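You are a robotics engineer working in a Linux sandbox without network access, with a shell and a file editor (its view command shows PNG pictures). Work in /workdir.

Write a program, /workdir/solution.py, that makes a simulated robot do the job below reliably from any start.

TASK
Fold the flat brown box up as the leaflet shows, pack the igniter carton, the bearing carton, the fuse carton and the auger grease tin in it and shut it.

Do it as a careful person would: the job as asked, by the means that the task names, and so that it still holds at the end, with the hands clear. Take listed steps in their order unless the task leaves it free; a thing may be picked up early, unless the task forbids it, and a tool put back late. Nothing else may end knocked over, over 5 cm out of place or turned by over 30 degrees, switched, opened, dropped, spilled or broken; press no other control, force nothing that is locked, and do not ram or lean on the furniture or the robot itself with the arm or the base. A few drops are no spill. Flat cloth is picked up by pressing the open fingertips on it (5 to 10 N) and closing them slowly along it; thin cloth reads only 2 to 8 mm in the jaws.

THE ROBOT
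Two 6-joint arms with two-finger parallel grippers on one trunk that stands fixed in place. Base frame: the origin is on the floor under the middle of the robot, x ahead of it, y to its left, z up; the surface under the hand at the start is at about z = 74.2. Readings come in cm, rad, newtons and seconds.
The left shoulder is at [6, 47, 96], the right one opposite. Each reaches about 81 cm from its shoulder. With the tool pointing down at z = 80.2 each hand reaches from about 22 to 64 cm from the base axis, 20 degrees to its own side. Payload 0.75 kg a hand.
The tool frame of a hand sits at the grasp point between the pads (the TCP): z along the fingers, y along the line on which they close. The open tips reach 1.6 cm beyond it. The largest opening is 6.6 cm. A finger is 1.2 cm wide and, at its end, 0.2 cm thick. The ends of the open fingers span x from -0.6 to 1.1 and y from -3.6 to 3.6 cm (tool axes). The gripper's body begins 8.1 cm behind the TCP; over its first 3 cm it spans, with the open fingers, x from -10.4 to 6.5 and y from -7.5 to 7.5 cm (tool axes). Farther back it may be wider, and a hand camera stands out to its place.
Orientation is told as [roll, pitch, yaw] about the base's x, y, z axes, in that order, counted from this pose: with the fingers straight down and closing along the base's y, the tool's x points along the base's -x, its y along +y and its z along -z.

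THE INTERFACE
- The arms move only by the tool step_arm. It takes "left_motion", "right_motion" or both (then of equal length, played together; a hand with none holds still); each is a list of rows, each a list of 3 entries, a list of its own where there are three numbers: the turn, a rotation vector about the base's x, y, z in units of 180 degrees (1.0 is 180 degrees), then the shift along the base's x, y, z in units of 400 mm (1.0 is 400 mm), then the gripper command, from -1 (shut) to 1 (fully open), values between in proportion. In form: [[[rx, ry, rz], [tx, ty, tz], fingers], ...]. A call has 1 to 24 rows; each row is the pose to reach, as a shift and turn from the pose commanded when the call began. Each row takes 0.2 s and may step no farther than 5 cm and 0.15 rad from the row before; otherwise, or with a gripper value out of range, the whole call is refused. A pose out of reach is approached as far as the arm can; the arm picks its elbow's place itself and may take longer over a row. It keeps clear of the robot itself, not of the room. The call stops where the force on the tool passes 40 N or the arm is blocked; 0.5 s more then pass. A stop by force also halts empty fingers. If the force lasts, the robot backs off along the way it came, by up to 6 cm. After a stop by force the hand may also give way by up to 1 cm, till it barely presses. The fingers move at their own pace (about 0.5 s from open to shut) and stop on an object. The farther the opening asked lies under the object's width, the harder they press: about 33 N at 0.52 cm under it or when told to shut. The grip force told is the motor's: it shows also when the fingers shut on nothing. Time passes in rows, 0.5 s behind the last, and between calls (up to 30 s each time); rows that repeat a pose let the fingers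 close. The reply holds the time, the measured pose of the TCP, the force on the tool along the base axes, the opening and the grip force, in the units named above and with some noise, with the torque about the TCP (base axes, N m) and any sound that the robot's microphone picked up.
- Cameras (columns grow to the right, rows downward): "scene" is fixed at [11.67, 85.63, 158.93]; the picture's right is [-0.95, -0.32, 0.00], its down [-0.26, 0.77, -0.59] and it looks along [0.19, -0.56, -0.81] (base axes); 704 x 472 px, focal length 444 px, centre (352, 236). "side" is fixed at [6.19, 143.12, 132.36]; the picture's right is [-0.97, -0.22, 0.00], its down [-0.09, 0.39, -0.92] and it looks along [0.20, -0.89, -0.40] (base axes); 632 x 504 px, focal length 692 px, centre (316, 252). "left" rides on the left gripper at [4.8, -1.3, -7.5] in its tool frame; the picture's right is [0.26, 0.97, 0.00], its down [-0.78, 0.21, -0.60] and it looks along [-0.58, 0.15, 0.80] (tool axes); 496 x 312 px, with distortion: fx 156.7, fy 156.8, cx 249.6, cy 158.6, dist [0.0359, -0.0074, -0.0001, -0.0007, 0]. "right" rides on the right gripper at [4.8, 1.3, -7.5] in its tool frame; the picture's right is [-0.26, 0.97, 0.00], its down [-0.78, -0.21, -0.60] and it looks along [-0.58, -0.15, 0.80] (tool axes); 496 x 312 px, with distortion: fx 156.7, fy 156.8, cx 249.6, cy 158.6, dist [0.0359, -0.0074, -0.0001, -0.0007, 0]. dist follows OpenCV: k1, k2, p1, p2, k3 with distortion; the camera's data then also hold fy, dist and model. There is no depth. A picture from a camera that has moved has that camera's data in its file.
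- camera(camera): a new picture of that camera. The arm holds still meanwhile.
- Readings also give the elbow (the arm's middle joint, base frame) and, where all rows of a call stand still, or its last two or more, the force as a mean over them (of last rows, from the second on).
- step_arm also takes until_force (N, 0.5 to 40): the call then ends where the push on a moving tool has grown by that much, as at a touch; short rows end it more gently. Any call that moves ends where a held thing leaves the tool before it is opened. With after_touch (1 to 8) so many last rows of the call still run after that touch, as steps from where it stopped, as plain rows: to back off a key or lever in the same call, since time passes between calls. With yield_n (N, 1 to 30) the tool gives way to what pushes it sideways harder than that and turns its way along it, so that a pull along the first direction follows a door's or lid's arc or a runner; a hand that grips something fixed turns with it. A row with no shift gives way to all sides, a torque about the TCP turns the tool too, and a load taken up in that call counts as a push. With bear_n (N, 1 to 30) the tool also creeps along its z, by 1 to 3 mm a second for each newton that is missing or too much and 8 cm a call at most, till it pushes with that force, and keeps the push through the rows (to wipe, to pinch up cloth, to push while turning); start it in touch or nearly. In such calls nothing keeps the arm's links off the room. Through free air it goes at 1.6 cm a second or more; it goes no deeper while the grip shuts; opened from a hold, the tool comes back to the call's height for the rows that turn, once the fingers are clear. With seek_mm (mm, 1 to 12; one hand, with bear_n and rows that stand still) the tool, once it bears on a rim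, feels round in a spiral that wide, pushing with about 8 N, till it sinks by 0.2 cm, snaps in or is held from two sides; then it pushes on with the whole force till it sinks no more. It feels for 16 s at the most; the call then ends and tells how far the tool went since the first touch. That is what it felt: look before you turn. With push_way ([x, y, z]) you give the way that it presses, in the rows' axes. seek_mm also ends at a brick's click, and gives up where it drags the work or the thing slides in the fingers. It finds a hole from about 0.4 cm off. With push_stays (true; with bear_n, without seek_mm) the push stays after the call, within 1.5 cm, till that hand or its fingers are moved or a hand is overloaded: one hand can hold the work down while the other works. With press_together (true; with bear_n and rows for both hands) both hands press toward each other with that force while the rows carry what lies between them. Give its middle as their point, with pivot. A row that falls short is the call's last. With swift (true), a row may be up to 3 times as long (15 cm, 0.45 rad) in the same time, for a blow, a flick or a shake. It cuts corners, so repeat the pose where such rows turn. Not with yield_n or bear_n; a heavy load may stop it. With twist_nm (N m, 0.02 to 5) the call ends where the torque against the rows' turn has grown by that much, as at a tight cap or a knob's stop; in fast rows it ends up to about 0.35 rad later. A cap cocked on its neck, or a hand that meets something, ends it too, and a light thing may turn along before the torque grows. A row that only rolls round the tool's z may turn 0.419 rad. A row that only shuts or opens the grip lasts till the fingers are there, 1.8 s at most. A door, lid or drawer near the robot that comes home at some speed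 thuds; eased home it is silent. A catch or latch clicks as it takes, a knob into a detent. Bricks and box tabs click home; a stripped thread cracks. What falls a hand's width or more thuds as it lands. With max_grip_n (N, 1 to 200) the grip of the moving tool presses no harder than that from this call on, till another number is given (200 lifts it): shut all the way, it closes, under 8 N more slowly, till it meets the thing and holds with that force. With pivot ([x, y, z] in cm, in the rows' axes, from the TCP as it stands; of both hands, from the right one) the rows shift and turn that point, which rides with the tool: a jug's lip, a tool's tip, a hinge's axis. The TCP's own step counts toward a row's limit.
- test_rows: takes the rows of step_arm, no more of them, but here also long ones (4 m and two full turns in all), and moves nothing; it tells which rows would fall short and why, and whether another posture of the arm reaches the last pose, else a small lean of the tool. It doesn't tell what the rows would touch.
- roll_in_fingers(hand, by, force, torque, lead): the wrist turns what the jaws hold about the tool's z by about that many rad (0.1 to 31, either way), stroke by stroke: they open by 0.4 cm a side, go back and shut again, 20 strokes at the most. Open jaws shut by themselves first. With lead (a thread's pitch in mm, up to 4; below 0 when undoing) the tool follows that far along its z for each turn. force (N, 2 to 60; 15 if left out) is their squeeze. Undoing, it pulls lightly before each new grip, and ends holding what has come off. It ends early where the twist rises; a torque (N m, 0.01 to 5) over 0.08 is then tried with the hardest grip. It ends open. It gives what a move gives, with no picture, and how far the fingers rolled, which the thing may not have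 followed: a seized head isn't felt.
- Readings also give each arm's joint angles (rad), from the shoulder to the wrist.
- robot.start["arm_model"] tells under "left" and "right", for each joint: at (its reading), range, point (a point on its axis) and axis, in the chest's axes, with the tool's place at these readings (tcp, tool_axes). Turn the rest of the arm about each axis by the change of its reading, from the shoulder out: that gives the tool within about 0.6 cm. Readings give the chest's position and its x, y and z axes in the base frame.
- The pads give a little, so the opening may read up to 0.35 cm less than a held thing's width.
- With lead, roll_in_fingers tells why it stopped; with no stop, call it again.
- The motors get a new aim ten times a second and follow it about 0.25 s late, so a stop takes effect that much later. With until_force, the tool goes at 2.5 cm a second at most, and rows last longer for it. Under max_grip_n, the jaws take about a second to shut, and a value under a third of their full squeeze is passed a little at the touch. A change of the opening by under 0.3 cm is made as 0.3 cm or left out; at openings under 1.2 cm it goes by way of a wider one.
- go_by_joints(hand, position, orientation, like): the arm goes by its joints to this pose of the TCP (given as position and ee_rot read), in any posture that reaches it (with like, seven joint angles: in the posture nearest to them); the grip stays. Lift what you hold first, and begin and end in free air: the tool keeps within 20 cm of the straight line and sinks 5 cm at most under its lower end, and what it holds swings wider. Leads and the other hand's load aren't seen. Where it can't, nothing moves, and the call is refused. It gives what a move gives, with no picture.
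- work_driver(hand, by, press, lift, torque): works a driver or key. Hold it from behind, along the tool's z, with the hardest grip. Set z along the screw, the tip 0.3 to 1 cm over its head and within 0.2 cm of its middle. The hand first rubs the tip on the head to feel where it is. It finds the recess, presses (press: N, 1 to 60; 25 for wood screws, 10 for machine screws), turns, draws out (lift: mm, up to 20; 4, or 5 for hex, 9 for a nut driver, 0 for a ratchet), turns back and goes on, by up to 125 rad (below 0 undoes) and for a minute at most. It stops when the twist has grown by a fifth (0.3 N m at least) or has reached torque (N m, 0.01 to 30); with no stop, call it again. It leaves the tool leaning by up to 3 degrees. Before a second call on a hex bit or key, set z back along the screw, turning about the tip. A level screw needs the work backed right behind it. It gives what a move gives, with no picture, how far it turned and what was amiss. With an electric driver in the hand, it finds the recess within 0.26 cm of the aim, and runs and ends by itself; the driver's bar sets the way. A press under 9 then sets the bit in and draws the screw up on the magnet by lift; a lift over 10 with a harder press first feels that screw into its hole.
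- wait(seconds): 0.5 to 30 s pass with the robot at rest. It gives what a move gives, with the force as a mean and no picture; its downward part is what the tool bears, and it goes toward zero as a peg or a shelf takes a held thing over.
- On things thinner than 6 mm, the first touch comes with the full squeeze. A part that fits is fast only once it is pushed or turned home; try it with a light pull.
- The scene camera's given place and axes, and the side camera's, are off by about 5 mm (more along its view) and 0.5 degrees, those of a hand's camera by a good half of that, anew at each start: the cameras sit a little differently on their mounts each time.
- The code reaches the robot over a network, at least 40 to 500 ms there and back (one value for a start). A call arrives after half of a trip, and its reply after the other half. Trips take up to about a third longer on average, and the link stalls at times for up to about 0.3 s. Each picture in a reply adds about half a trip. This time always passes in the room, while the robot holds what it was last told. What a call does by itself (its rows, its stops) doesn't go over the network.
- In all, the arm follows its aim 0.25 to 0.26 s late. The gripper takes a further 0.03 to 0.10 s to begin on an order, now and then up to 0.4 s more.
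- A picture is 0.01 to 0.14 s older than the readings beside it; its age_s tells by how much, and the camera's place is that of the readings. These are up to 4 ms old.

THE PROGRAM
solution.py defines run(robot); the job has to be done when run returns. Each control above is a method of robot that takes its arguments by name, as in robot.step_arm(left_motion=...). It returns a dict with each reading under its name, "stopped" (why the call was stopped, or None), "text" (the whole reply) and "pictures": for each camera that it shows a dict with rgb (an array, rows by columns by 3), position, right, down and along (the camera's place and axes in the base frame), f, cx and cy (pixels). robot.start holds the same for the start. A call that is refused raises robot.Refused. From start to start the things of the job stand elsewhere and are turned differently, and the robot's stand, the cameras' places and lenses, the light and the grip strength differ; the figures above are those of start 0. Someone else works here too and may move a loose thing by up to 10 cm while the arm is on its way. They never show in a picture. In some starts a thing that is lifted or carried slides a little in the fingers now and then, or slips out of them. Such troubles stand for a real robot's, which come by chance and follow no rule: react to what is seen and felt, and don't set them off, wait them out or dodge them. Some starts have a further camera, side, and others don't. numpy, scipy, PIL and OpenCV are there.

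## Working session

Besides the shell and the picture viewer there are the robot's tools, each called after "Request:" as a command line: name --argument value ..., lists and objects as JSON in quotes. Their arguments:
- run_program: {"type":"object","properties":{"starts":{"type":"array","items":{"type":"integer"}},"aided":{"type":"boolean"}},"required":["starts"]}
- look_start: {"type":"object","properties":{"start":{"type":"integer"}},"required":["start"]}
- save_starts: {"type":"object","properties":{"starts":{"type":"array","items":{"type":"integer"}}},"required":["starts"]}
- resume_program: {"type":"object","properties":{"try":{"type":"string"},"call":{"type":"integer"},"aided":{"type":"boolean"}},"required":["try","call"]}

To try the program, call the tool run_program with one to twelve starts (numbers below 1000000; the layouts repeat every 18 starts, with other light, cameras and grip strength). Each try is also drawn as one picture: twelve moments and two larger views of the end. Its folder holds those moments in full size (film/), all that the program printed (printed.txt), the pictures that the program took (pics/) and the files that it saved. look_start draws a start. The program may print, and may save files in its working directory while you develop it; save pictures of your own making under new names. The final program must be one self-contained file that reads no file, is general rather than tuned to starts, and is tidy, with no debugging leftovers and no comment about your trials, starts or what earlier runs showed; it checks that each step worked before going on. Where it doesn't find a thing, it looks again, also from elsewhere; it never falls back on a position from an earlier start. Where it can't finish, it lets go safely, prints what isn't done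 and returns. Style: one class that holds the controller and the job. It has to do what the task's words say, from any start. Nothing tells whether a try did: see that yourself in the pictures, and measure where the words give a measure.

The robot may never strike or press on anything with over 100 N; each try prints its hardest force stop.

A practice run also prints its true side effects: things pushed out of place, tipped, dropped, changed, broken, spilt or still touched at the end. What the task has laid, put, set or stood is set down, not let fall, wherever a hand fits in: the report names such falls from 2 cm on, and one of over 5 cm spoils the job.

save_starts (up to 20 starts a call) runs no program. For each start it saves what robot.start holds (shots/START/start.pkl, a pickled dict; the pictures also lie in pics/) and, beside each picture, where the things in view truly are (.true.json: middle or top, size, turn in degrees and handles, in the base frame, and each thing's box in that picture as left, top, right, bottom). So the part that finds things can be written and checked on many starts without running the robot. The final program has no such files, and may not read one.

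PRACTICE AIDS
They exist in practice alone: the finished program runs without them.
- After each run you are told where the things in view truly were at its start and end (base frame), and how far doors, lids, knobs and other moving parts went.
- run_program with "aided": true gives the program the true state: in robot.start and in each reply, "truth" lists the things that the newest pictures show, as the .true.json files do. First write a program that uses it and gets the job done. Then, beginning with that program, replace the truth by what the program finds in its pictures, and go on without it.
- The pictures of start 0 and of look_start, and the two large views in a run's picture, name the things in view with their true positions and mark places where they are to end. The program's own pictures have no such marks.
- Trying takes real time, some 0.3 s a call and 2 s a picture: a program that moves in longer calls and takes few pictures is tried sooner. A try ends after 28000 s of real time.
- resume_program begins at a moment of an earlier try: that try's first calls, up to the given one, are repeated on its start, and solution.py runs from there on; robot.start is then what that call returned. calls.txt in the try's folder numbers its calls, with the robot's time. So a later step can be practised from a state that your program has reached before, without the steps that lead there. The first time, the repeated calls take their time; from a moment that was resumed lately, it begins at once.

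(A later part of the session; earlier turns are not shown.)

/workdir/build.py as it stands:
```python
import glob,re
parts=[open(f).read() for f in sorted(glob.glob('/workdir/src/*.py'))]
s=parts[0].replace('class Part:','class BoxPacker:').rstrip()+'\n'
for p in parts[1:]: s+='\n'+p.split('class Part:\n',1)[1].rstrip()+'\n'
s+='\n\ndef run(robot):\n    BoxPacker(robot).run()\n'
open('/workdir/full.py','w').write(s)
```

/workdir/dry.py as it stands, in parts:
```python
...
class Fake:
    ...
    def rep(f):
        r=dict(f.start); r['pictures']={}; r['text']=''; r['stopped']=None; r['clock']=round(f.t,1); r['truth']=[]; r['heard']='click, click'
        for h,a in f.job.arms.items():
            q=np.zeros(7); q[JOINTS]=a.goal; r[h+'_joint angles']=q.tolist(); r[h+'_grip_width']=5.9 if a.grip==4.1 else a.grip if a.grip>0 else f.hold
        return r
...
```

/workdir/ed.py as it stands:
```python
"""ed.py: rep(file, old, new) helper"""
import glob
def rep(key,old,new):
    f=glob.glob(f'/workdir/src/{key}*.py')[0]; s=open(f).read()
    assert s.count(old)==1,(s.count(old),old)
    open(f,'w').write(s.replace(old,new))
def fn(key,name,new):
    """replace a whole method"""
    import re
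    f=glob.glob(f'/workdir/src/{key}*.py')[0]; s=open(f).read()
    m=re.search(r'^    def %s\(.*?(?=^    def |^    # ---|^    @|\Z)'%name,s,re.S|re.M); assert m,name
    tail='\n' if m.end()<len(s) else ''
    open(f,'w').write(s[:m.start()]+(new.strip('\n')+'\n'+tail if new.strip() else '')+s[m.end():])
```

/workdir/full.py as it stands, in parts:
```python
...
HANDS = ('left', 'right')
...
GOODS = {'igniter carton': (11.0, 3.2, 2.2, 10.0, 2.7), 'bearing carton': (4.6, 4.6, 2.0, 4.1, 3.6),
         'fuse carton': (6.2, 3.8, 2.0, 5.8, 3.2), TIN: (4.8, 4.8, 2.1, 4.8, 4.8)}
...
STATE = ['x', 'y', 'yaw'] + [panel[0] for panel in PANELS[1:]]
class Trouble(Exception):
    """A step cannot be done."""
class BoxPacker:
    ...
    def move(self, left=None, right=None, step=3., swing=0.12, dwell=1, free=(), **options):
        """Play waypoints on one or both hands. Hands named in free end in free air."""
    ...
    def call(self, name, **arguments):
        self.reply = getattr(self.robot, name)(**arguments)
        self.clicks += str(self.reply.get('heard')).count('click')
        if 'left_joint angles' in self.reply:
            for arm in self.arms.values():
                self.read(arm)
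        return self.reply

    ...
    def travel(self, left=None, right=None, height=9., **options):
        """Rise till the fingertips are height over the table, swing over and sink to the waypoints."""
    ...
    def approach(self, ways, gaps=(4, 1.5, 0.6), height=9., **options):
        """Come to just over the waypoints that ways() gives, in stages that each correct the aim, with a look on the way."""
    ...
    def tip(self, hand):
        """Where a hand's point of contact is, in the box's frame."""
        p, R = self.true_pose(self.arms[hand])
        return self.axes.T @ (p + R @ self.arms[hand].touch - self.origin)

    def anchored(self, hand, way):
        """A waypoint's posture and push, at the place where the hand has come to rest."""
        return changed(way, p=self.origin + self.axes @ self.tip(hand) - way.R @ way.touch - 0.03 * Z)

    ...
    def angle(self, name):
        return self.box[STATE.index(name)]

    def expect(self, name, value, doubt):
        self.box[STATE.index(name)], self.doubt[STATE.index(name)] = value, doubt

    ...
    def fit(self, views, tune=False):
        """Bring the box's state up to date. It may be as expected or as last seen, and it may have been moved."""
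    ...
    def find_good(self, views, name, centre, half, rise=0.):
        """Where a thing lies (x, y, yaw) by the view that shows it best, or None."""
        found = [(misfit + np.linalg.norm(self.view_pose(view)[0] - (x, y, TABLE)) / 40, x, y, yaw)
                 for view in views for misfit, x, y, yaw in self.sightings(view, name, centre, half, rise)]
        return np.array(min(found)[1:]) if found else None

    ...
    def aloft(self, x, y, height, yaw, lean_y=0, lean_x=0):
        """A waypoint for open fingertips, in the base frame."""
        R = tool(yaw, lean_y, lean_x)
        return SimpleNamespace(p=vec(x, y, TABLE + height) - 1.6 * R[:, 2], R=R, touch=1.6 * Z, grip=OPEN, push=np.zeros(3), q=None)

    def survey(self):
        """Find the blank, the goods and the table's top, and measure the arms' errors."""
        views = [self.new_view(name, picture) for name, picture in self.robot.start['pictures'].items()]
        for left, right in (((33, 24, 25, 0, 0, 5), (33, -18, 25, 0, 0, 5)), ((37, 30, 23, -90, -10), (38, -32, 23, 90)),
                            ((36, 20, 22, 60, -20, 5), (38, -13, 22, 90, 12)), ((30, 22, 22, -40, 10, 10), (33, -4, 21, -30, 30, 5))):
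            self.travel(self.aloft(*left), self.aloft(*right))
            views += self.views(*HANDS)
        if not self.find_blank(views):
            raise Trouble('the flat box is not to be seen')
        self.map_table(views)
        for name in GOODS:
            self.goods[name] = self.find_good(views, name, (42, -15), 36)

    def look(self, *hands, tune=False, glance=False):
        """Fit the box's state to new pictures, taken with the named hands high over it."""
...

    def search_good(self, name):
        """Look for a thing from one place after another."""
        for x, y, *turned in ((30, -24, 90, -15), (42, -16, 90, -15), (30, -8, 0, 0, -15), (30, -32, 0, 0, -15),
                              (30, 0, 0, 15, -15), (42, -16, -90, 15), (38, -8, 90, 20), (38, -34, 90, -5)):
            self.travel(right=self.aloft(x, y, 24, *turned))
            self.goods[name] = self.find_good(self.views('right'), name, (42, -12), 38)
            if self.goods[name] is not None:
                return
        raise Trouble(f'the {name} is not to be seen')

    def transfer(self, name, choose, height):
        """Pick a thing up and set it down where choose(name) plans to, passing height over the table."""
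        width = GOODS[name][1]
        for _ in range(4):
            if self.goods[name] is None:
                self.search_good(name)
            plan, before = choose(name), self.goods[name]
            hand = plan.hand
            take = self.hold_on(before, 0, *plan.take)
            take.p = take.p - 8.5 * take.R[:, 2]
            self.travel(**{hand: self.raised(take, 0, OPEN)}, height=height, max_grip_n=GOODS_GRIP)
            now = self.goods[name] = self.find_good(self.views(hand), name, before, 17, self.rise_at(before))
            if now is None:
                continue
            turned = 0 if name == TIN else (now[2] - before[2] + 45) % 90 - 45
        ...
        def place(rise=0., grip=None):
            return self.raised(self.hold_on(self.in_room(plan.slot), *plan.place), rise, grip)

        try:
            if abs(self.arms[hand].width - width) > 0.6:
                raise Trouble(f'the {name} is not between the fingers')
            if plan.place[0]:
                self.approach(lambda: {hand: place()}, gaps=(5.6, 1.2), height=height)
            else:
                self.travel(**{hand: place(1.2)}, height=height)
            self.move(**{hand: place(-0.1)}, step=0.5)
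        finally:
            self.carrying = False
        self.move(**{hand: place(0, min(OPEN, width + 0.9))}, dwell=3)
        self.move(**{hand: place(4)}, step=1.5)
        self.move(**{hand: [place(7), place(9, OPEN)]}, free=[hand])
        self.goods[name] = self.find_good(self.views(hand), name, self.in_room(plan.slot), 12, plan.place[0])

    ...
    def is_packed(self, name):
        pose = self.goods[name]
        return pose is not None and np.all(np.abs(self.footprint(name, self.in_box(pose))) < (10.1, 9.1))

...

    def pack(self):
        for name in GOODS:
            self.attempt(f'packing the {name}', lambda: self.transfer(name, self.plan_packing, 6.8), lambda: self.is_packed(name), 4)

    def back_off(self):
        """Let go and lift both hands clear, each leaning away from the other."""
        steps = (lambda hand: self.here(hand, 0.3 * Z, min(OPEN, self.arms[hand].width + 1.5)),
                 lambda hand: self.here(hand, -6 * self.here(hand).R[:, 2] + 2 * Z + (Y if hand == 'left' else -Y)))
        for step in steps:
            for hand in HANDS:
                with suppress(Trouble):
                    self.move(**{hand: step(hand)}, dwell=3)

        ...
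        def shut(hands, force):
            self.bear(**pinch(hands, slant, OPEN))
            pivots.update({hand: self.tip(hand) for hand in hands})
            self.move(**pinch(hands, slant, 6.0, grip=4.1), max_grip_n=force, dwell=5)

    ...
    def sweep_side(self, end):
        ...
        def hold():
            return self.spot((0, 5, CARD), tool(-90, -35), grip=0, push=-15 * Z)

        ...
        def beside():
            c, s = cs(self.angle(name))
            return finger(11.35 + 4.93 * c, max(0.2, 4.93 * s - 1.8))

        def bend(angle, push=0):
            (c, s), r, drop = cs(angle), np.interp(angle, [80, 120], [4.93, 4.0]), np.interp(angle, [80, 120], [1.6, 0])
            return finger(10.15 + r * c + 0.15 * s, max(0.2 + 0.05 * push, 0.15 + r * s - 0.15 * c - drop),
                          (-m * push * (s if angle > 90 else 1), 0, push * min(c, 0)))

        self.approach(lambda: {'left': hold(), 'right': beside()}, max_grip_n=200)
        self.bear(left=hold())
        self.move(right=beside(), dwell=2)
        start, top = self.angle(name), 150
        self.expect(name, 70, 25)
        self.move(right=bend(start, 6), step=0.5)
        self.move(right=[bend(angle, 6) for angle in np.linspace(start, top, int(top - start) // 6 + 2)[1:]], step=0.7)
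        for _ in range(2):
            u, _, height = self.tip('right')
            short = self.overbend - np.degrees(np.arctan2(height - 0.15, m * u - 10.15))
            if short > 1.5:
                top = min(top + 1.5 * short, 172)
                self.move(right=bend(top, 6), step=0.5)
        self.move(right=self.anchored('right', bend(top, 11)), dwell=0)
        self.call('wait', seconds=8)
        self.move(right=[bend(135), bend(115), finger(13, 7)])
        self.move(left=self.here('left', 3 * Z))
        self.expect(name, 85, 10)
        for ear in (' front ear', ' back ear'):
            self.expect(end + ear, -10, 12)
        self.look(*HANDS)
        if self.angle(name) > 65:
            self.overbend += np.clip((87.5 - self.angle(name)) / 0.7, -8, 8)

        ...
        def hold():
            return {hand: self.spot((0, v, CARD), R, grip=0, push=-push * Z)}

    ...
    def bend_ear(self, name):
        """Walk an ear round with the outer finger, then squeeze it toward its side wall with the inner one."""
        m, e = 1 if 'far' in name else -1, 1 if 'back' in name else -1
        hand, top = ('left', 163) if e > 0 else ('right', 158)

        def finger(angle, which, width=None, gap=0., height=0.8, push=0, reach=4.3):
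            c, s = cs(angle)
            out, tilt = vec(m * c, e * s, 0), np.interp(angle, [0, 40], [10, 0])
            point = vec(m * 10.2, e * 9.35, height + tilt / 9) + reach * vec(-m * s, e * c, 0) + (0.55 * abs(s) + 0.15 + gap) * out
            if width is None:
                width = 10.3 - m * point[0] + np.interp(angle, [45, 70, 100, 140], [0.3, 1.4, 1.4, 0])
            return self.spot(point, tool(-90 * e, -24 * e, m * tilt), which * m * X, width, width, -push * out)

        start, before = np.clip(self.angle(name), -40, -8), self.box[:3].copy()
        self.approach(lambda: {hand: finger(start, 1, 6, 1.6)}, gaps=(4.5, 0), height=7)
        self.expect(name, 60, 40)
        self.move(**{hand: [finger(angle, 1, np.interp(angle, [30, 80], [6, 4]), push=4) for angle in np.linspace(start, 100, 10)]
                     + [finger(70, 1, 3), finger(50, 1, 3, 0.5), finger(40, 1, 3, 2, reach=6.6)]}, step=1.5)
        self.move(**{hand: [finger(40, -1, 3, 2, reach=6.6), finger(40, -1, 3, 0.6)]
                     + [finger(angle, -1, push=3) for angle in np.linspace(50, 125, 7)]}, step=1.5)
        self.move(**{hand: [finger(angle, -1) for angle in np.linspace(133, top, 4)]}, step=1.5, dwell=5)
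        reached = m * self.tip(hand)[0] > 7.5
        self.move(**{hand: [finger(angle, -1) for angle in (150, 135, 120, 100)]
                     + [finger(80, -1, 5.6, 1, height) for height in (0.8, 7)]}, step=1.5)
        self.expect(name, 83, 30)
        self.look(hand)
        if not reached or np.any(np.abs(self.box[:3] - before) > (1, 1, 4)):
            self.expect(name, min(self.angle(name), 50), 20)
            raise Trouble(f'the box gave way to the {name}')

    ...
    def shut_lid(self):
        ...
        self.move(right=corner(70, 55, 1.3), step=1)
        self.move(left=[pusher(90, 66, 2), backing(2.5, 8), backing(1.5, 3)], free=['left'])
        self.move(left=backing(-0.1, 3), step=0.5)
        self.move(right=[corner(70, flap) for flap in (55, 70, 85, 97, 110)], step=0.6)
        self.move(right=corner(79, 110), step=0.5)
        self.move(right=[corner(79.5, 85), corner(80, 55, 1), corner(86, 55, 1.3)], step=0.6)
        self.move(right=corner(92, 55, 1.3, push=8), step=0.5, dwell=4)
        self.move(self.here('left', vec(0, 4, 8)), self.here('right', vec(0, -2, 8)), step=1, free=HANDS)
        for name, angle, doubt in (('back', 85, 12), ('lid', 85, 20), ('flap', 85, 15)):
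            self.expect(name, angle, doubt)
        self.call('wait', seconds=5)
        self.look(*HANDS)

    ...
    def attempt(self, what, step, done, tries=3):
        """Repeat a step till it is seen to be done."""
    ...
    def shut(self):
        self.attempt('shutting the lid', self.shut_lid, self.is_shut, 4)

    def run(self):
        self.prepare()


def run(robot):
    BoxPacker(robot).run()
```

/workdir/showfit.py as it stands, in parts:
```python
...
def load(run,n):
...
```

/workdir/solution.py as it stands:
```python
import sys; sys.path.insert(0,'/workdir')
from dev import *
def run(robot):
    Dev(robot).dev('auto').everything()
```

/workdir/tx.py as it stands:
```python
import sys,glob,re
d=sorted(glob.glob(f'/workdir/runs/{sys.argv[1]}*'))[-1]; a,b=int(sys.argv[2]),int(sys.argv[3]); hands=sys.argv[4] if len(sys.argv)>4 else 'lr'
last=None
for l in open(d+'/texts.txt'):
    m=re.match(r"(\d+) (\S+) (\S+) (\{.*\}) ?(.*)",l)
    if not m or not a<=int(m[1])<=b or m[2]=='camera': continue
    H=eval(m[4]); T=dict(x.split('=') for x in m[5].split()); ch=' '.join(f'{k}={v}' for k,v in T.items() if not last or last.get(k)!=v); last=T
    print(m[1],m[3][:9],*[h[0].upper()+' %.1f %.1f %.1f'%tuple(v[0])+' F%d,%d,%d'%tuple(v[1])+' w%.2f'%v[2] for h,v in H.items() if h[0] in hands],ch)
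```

```bash
cd /workdir && cat showfit.py && python3 showfit.py 071_start7 209
```

```text
"""showfit.py run n : draws the fit with verdicts; refit with the current code when 'r' is given"""
import sys,pickle,glob
sys.path.insert(0,'/workdir')
from dev import *
from PIL import Image
def load(run,n):
    d=sorted(glob.glob(f'/workdir/runs/{run}*'))[-1]; start=int(d.split('start')[-1])
    st=pickle.load(open(f'/workdir/shots/{start%18}/start.pkl','rb'))
    s=Dev(SimpleNamespace(start=st)); s.out=sys.stdout; s.shown={}; s.seen={}
    sf=[f for f in sorted(glob.glob(d+'/state_*.pkl'),key=lambda f:int(f.split('_')[-1][:-4]))]
    if not sf: sf=[f for f in sorted(glob.glob(f'/workdir/runs/*_start{start}/state_*.pkl'))]
    s.__dict__.update(pickle.load(open(sf[-1],'rb')))
    V,before,box,errors,T=pickle.load(open(f'{d}/fit_{n}.pkl','rb'))[:5]
    s.errors=errors; views=[]
    for name,q,K,rgb in V:
        v=s.new_view(name,dict(f=K[0,0],fy=K[1,1],cx=K[0,2]+.5,cy=K[1,2]+.5,rgb=rgb)); v.q=q; views.append(v)
    s.box,s.doubt=box.copy(),before[1].copy()
    return s,views,before,T
def draw(s,views,mode=0,sc=1):
    P,R=s.shape(s.box); ims=[]
    for v in views:
        s.edges(v,P,R,3); im=(255*(v.rgb/255)**.8).astype('u1')
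        if mode: im=(im*.5+np.where(v.sign[...,None]>0,(100,60,0),np.where(v.sign[...,None]<0,(0,0,100),(0,100,0)))).astype('u1')
        im=cv2.resize(im,None,fx=sc,fy=sc); px,dep=s.project(v,P)
        for p,d,k in zip(px,dep,v.verdict):
            if d>1 and np.abs(p).max()<2000: cv2.circle(im,tuple(((p+.5)*sc).astype(int).tolist()),1 if k else 0,(0,255,0) if k>0 else (255,0,0) if k<0 else (255,255,0),-1)
        if v.camera.arm: im=im[::-1,::-1]
        else: im=im[int(40*sc):int(352*sc),int(100*sc):int(596*sc)]
        ims.append(im)
    while len(ims)%2: ims.append(ims[0]*0)
    Image.fromarray(np.vstack([np.hstack(ims[i:i+2]) for i in range(0,len(ims),2)])).save('/workdir/pics/a.png')
if __name__=='__main__':
    s,views,before,T=load(sys.argv[1],int(sys.argv[2])); o=sys.argv[3] if len(sys.argv)>3 else ''
    if 'r' in o: s.box,s.doubt=before[0].copy(),before[1].copy(); print(BoxPacker.fit(s,views))
    draw(s,views,'m' in o,1.3 if 'b' in o else 1); print(s.box,'\n',T,s.borne_out(views))
[ 40.49   5.38   7.68   0.     0.     0.     0.     0.     0.    88.75 -13.82 -10.59   0.    93.22 -35.19  -0.34   0.  ] 
 [ 40.9    5.3    8.02   0.    -0.1    0.1    0.    -0.     0.2   86.6  -13.   -13.     0.1   92.5  -33.8  -33.8    0.1 ] 0.9120689655172414
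```

View /workdir/pics/a.png

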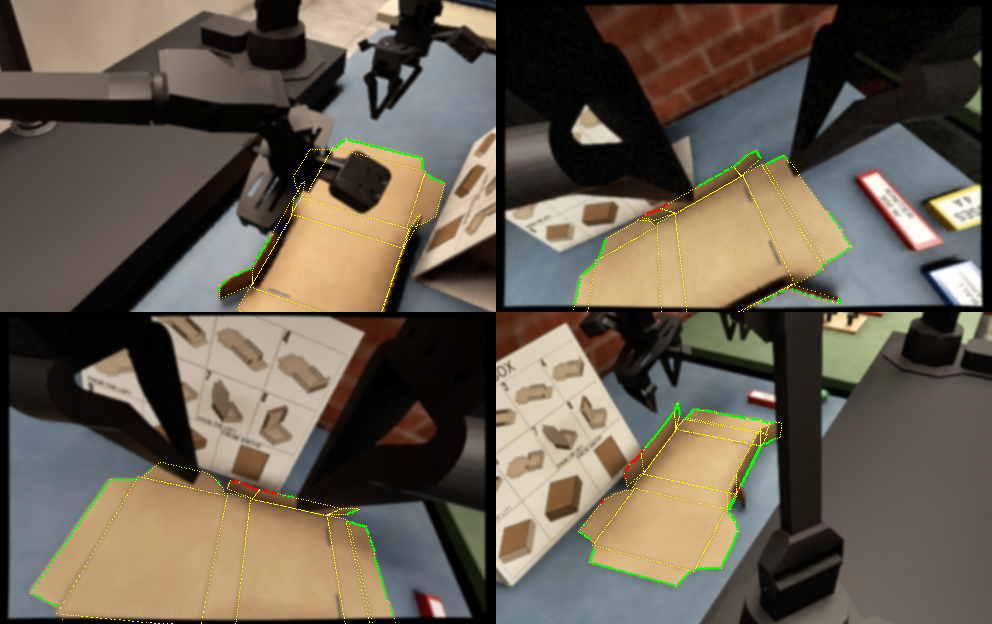

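```bash
cd /workdir && tail -5 runs/071_start3/log.txt | cut -c1-200; tail -4 runs/071_start0/log.txt | cut -c1-200;  tail -4 runs/071_start14/log.txt | cut -c1-200; n=$(ls runs/071_start3/fit_*.pkl | sed 's/.*fit_//; s/.pkl//' | sort -n | tail -1); python3 showfit.py 071_start3 $n; python3 tx.py 071_start3 $((n-22)) $n
```

```text
== wings saved 562 clock None real 1030
== pack saved 622 clock None real 1105
#637 shut_lid 34.3 -4.0 -2.8 e[0.5 0.2 0.5] q=0.94 BW=89 L=66
#652 shut_lid 34.0 -5.2 -2.7 e[0.3 0.3 0.3] q=1.00 L=87(95) LF=85~15
== shut saved 652 clock None real 1175
== pack saved 644 clock None real 1191
#659 shut_lid 34.0 -4.9 -3.6 e[-0.5 -0.4 -0.4] q=0.98 BW=89 L=63
#674 shut_lid 33.8 -6.5 -3.6 e[-0.5 -0.5 -0.4] q=1.00 L=87(95) LF=85~15
== shut saved 674 clock None real 1266
== pack saved 596 clock None real 1115
#611 shut_lid 34.1 -4.1 -3.6 e[0.6 0.1 0.4] q=0.91 WT=82(88) BW=91 L=67 fW=94
#626 shut_lid 33.8 -4.5 -2.8 e[0.4 0.1 0.1] q=1.00 IW=98(91) L=87(95) LF=85~15
== shut saved 626 clock None real 1191
[34.04 -5.22 -2.65 90.   82.   98.   89.99 86.97 85.   90.   90.   85.   88.19 90.   90.   85.   99.44] 
 [33.7  -5.5  -2.93 89.4  87.6  91.6  87.5  94.6  85.1  90.3  89.6  90.   87.9  90.8  89.6  90.   93.6 ] 0.9959623149394348
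630 play L -0.2 33.8 9.9 F0,0,2 w0.00 R -0.0 -8.6 5.2 F3,2,17 w0.00 x=33.8 y=-4.2 yaw=-2.93 FW=89.4 WT=87.2 IW=91.9 BW=27.8 L=8.6 LF=58.8 fS=90.3 fFE=89.6 fBE=87.1 fW=87.2 nS=90.8 nFE=89.6 nBE=88.5 nW=94.5
631 play L 0.3 3.1 10.9 F-3,4,4 w0.00 R -0.0 -8.6 5.2 F0,2,18 w0.00 yaw=-3.22 WT=87.6 IW=91.6 BW=90.5 L=47.5 LF=58.7 fBE=90 fW=87.7 nBE=90
632 play L 0.3 3.0 10.8 F-3,4,3 w0.00 R -0.2 -17.6 11.8 F2,2,-2 w0.00 L=48.3 fW=87.8
633 play L 0.2 2.0 9.0 F-2,2,3 w0.00 R -0.2 -17.7 11.8 F2,1,-3 w0.00 L=65.1 fW=88.3
638 play L 0.2 2.1 8.8 F-1,4,3 w0.00 R -0.1 -7.8 13.9 F0,0,3 w6.48 L=66 nW=94.4
639 play L 0.1 2.1 8.7 F-2,2,1 w0.00 R -0.1 -7.7 9.8 F0,1,2 w6.48 y=-4.3 L=68.8
640 play L -0.0 11.3 3.1 F-3,4,2 w6.59 R -0.0 -7.8 9.7 F0,0,2 w6.49 L=69
641 play L 0.1 9.7 3.0 F-3,3,1 w6.59 R -0.0 -7.8 9.7 F1,1,2 w6.49 L=69.2
642 play L 0.1 9.7 2.9 F-2,6,0 w6.59 R 0.0 -6.0 9.2 F-1,-3,4 w3.38 yaw=-2.93 BW=85.5 L=76 LF=98
643 play L 0.1 9.7 2.9 F-2,4,1 w6.59 R 0.1 -6.6 6.7 F0,-2,3 w3.38 x=33.9 y=-4.2 BW=86.6 L=83.7 LF=98.9 fW=88.1 nW=93.6
644 play L 0.2 9.7 3.0 F-1,2,2 w6.59 R -0.0 -8.2 5.1 F0,1,4 w6.26 x=33.7 y=-5.5 BW=87 L=87.6 LF=90.3
645 play L 0.2 9.7 2.9 F0,2,2 w6.59 R -0.3 -8.4 2.9 F-1,-3,11 w6.28 BW=87.5 L=94.7 LF=85 fW=87.9
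646 play L -0.2 13.8 10.9 F2,-3,-2 w6.59 R 0.1 -10.3 10.9 F0,1,-3 w6.24 L=94.6 LF=85.1
647 attempt L -0.2 14.0 10.9 F2,-2,-3 w6.59 R 0.3 -10.2 11.2 F1,1,-2 w6.24 
648 play L -0.6 14.8 22.1 F1,0,-3 w6.59 R -0.4 -11.9 22.1 F1,-1,-3 w6.60 
```

View /workdir/pics/a.png

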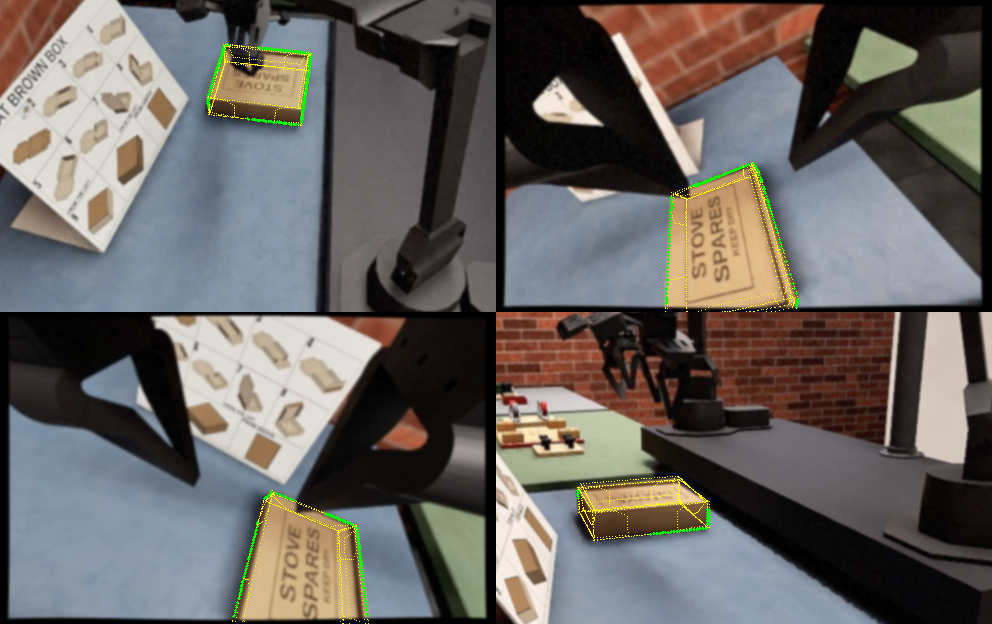

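```bash
cd /workdir && cat > e1.py <<'EOF'
from ed import *
rep('6',"(('back', 85, 12), ('lid', 85, 20), ('flap', 85, 15))","(('back', 88, 8), ('lid', 93, 15), ('flap', 85, 15))")
rep('4',"""        self.approach(lambda: {'left': hold(), 'right': beside()}, max_grip_n=200)""",
"""        def short():
            u, _, height = self.tip('right')
            return self.overbend - np.degrees(np.arctan2(height - 0.15, m * u - 10.15))

        self.approach(lambda: {'left': hold(), 'right': beside()}, max_grip_n=200)""")
rep('4',"""            u, _, height = self.tip('right')
            short = self.overbend - np.degrees(np.arctan2(height - 0.15, m * u - 10.15))
            if short > 1.5:
                top = min(top + 1.5 * short, 172)
                self.move(right=bend(top, 6), step=0.5)
        self.move(right=self.anchored('right', bend(top, 11)), dwell=0)
        self.call('wait', seconds=8)
""","""            if short() > (1.5 if m > 0 else 3):
                top = min(top + (1.5 if m > 0 else 1.1) * short(), 172)
                self.move(right=bend(top, 6), step=0.5)
        self.move(right=self.anchored('right', bend(top, 11)), dwell=0)
        for _ in range(4):
            self.call('wait', seconds=2)
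            if short() < -3:
                break
""")
rep('4',"""        for ear in (' front ear', ' back ear'):
            self.expect(end + ear, -10, 12)
        self.look(*HANDS)
""","""        ears = end + ' front ear', end + ' back ear'
        for ear in ears:
            self.expect(ear, -15, 14)
        self.look(*HANDS)
        for ear in ears:
            self.expect(ear, min(map(self.angle, ears)), 6)
""")
rep('5',"""        start, before = np.clip(self.angle(name), -40, -8), self.box[:3].copy()""",
"""        start, before = np.clip(self.angle(name) - (3 if m > 0 else 10), -90, -10 if m > 0 else -25), self.box[:3].copy()""")
rep('5',"for angle in np.linspace(start, 100, 10)]","for angle in np.linspace(start, 100, 11)]")
rep('5',"""        self.expect(name, 83, 30)
        self.look(hand)
        if not reached or np.any(np.abs(self.box[:3] - before) > (1, 1, 4)):
            self.expect(name, min(self.angle(name), 50), 20)
            raise""","""        self.expect(name, 83, 30)
        self.look(hand)
        if not reached or np.any(np.abs(self.box[:3] - before) > (1, 1, 4)):
            self.expect(name, 20, 45)
            raise""")
# searching for goods
fn('3','search_good','''
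    def search_goods(self, near=(30, -24)):
        """Look for the things that have been lost from sight, from one place after another."""
        places = ((30, -24, 90, -15), (42, -16, 90, -15), (30, -8, 0, 0, -15), (30, -32, 0, 0, -15),
                  (30, 0, 0, 15, -15), (42, -16, -90, 15), (38, -8, 90, 20), (38, -34, 90, -5))
        for x, y, *turned in sorted(places, key=lambda place: np.hypot(place[0] - near[0], place[1] - near[1])):
            lost = [name for name, pose in self.goods.items() if pose is None]
            if not lost:
                return
            self.travel(right=self.aloft(x, y, 24, *turned))
            views = self.views('right')
            self.goods.update({name: self.find_good(views, name, (42, -12), 38) for name in lost})
        for name, pose in self.goods.items():
            if pose is None:
                raise Trouble(f'the {name} is not to be seen')
''')
rep('3',"""            if self.goods[name] is None:
                self.search_good(name)
            plan, before""","""            self.search_goods()
            if self.angle('front') > 83 and self.is_packed(name):
                return
            plan, before""")
rep('3',"""            for name in GOODS:
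                if self.goods[name] is None:
                    self.search_good(name)
            names""","""            self.search_goods()
            names""")
rep('3',"""            self.move(**{hand: place(-0.1)}, step=0.5)
        finally:""","""            self.move(**{hand: place(-0.1)}, step=0.5)
        except Trouble:
            if abs(self.arms[hand].width - width) < 0.6:
                self.travel(**{hand: take}, height=height)
            raise
        finally:""")
fn('3','pack','''
    def pack(self):
        """Put the things in one by one, then look for all of them afresh."""
        for _ in range(3):
            for name in GOODS:
                self.attempt(f'packing the {name}', lambda: self.transfer(name, self.plan_packing, 6.8), lambda: self.is_packed(name), 4)
            self.goods = dict.fromkeys(GOODS)
            self.search_goods(self.box[:2])
            if all(map(self.is_packed, GOODS)):
                return
        raise Trouble('not all the things are in the box')
''')
fn('9','run','''
    def run(self):
        stages = [('finding the things', self.prepare), ('making room on the table', self.clear_the_table),
                  ('the far side', self.far_side), ('the near side', self.near_side), ('the front ears', self.front_ears),
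                  ('the front wall', self.fold_front), ('the back ears', self.back_ears), ('the back wall', self.lid_up),
                  ("the lid's wings and flap", self.wings), ('packing', self.pack), ('shutting the lid', self.shut)]
        while stages:
            try:
                stages[0][1]()
            except (Trouble, self.robot.Refused) as trouble:
                self.back_off()
                print(f"Stopped: {trouble}. Not done: {', '.join(what for what, _ in stages)}.")
                return
            stages.pop(0)
        print('The box is folded, packed and shut.')
''')
EOF
python3 e1.py && python3 build.py && python3 - <<'EOF'
import sys; sys.path.insert(0,'/workdir')
from showfit import *
for run,n in (('071_start3',652),('071_start0',674),('071_start14',626)):
    s,views,before,T=load(run,n)
    s.box,s.doubt=before[0].copy(),before[1].copy(); s.expect('back',88,8); s.expect('lid',93,15); s.last_seen[STATE.index('lid')]=66
    print(BoxPacker.fit(s,views),s.angle('back'),s.angle('lid'))
EOF
grep -n "Refused" full.py; cat dry.py | head -60
```

```text
True 90.27840555985604 86.78324197795322
True 90.06179657206643 87.0195985267231
True 89.66938395904019 87.00227998860092
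1474:            except (Trouble, self.robot.Refused) as trouble:
"""Dry run of solution.py on a purely kinematic stand-in: catches reach and Python errors, and near misses."""
import sys,pickle,os,json,glob
sys.path.insert(0,'/workdir')
from dev import *
N=sys.argv[1:] or ['4']
class Fake:
    class Refused(Exception): pass
    def __init__(f,n):
        f.start=pickle.load(open(f'/workdir/shots/{n}/start.pkl','rb')); f.t=0; f.T={}; f.n=n
        for p in sorted(glob.glob(f'/workdir/shots/{n}/pics/*.true.json')):
            for t in json.load(open(p))['things']: f.T[t['name']]=t
    def rep(f):
        r=dict(f.start); r['pictures']={}; r['text']=''; r['stopped']=None; r['clock']=round(f.t,1); r['truth']=[]; r['heard']='click, click'
        for h,a in f.job.arms.items():
            q=np.zeros(7); q[JOINTS]=a.goal; r[h+'_joint angles']=q.tolist(); r[h+'_grip_width']=5.9 if a.grip==4.1 else a.grip if a.grip>0 else f.hold
        return r
    hold=0
    def step_arm(f,**k):
        f.t+=.5+.2*max(len(v) for n,v in k.items() if n.endswith('motion'))
        if 'max_grip_n' in k and 'transfer' not in stack(): f.hold=5.9 if k['max_grip_n']<20 else .2
        return f.rep()
    def wait(f,seconds): f.t+=seconds; return f.rep()
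def stack():
    f=sys._getframe(); o=[]
    while f: o.append(f.f_code.co_name); f=f.f_back
    return o
od=Dev.dev
def d(s,resume=None):
    resume=None if resume=='auto' else resume; F.job=s; od(s,resume); s.out=sys.stdout; s.lim={}; s.near={}; s.pics=0; s.dry=s.strict=True
    if resume: s.reply=F.rep()
    return s
Dev.dev=d
def save(s,tag=''):
    print('==',tag,'calls',s.n,'pics',s.pics,'clock',round(F.t),*[h[0]+' j2<%d j3>%d j5>%d j4<%d j6<%d'%tuple(v) for h,v in s.lim.items()],*['%s %.1f %s'%(k,*v) for k,v in s.near.items()]); s.lim.clear(); s.near.clear()
Dev.save=save; Dev.learn=lambda *a:None
def views(s,*n): s.pics+=len(n) or 4; return []
Dev.views=views; Dev.fit=lambda s,*a,**k:True; Dev.borne_out=lambda *a:1.
def fb(s,v):
    t=F.T['flat brown box']; s.box[:3]=*t['centre'][:2],t['yaw']; F.pos={n:vec(*F.T[n]['centre'][:2],F.T[n]['yaw']) for n in GOODS}; return True
Dev.find_blank=fb
def mt(s,v):
    lo=min(p[1] for p in F.pos.values()); lo=min(-30,lo-9); s.table=np.float32([(21,lo),(80,lo),(80,60),(21,60)])
    t=F.T.get('box leaflet',dict(centre=(80,20),yaw=-90)); s.leaflet=np.float32(np.array(mirrored([(21,-9.6),(21,9.6)]))@rot(Z,t['yaw'])[:2,:2].T+t['centre'][:2])
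Dev.map_table=mt
ob=BoxPacker.shut_lid
def sl(s): ob(s); s.expect('lid',92,1)
Dev.shut_lid=sl
obs=BoxPacker.break_side
def bs(s,end,k): obs(s,end,k); s.expect(end+' side',23,1)
Dev.break_side=bs
orf=BoxPacker.roll_front
def rf(s): orf(s); s.expect('front',90,1); s.expect('inner',99,1)
Dev.roll_front=rf
def fg(s,v,name,centre,half,rise=0):
    f=sys._getframe(1)
    if f.f_code.co_name=='transfer':
        F.hold=GOODS[name][1]
        if half==12:
            p=f.f_locals['plan']; print('  >',name[:5],F.pos[name].round(),'->',s.in_box(centre) if rise else centre,p.hand,p.take) if p.take[1:]!=(0,0) or p.hand=='left' else 0; F.pos[name]=np.array(centre)
    return F.pos[name].copy()
```

```bash
cd /workdir && python3 dry.py 4 7 | grep -v "== prepare\|== clear" | cut -c1-200; cp full.py solution.py; cp full.py safe_1.py
```

```text
START 4
  > auger [ 53. -12. -42.] -> [ 27. -29.   0.] right (120, 12, 0)
== far_side calls 78 pics 43 clock 162 l j2<48 j3>69 j5>19 j4<80 j6<165 r j2<59 j3>52 j5>21 j4<82 j6<146 hands 2.6 sweep_side
== near_side calls 126 pics 64 clock 244 l j2<43 j3>79 j5>18 j4<61 j6<152 r j2<53 j3>72 j5>20 j4<50 j6<63 hands 3.0 break_side lstand 0.8 shut rstand 0.6 shut
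== front_ears calls 152 pics 88 clock 308 l j2<43 j3>80 j5>22 j4<62 j6<120 r j2<57 j3>55 j5>19 j4<44 j6<74 hands 3.2 bend_ear rstand 0.5 bend_ear
== fold_front calls 186 pics 105 clock 368 l j2<46 j3>73 j5>27 j4<62 j6<116 r j2<52 j3>62 j5>29 j4<59 j6<57 hands 2.3 lift_front
== back_ears calls 212 pics 129 clock 427 r j2<49 j3>64 j5>32 j4<29 j6<56 l j2<47 j3>77 j5>17 j4<62 j6<102 lstand 0.7 bend_ear
== lid_up calls 230 pics 139 clock 464 l j2<35 j3>55 j5>39 j4<62 j6<54 r j2<43 j3>75 j5>32 j4<29 j6<52
== wings calls 305 pics 201 clock 600 r j2<55 j3>54 j5>40 j4<18 j6<69 l j2<35 j3>88 j5>30 j4<76 j6<105
  > beari [ 51. -25. 140.] -> [5.9 3.7 0. ] right (180, 12, 0)
== pack calls 346 pics 222 clock 668 r j2<52 j3>59 j5>26 j4<17 j6<108
== shut calls 364 pics 233 clock 712 l j2<34 j3>89 j5>30 j4<79 j6<140 r j2<27 j3>64 j5>25 j4<94 j6<53
START 7
  > fuse  [42. -2. 94.] -> [ 56. -25.  90.] right (0, 12, 0)
== far_side calls 96 pics 47 clock 194 l j2<48 j3>69 j5>19 j4<80 j6<165 r j2<63 j3>41 j5>22 j4<82 j6<146 hands 2.6 sweep_side
== near_side calls 144 pics 68 clock 276 l j2<43 j3>81 j5>18 j4<65 j6<159 r j2<57 j3>65 j5>24 j4<46 j6<74 hands 2.9 break_side lstand 0.7 shut
== front_ears calls 170 pics 92 clock 340 l j2<43 j3>81 j5>22 j4<62 j6<128 r j2<57 j3>55 j5>19 j4<44 j6<74 hands 3.2 bend_ear rstand 0.5 bend_ear
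== fold_front calls 204 pics 109 clock 400 l j2<46 j3>73 j5>27 j4<62 j6<116 r j2<52 j3>62 j5>29 j4<59 j6<56 hands 2.3 lift_front
== back_ears calls 230 pics 133 clock 460 r j2<49 j3>64 j5>32 j4<29 j6<56 l j2<47 j3>77 j5>17 j4<62 j6<102 lstand 0.7 bend_ear
== lid_up calls 248 pics 143 clock 496 l j2<35 j3>55 j5>39 j4<62 j6<54 r j2<43 j3>75 j5>32 j4<29 j6<52
== wings calls 323 pics 205 clock 633 r j2<55 j3>54 j5>40 j4<18 j6<68 l j2<35 j3>88 j5>30 j4<76 j6<105 lleaf 1.2 bend_wing
  > beari [ 27. -23.   0.] -> [5.9 3.7 0. ] right (270, 12, 0)
== pack calls 364 pics 226 clock 702 r j2<53 j3>59 j5>38 j4<17 j6<151
== shut calls 382 pics 237 clock 747 l j2<34 j3>89 j5>30 j4<79 j6<140 r j2<27 j3>64 j5>25 j4<93 j6<53
```

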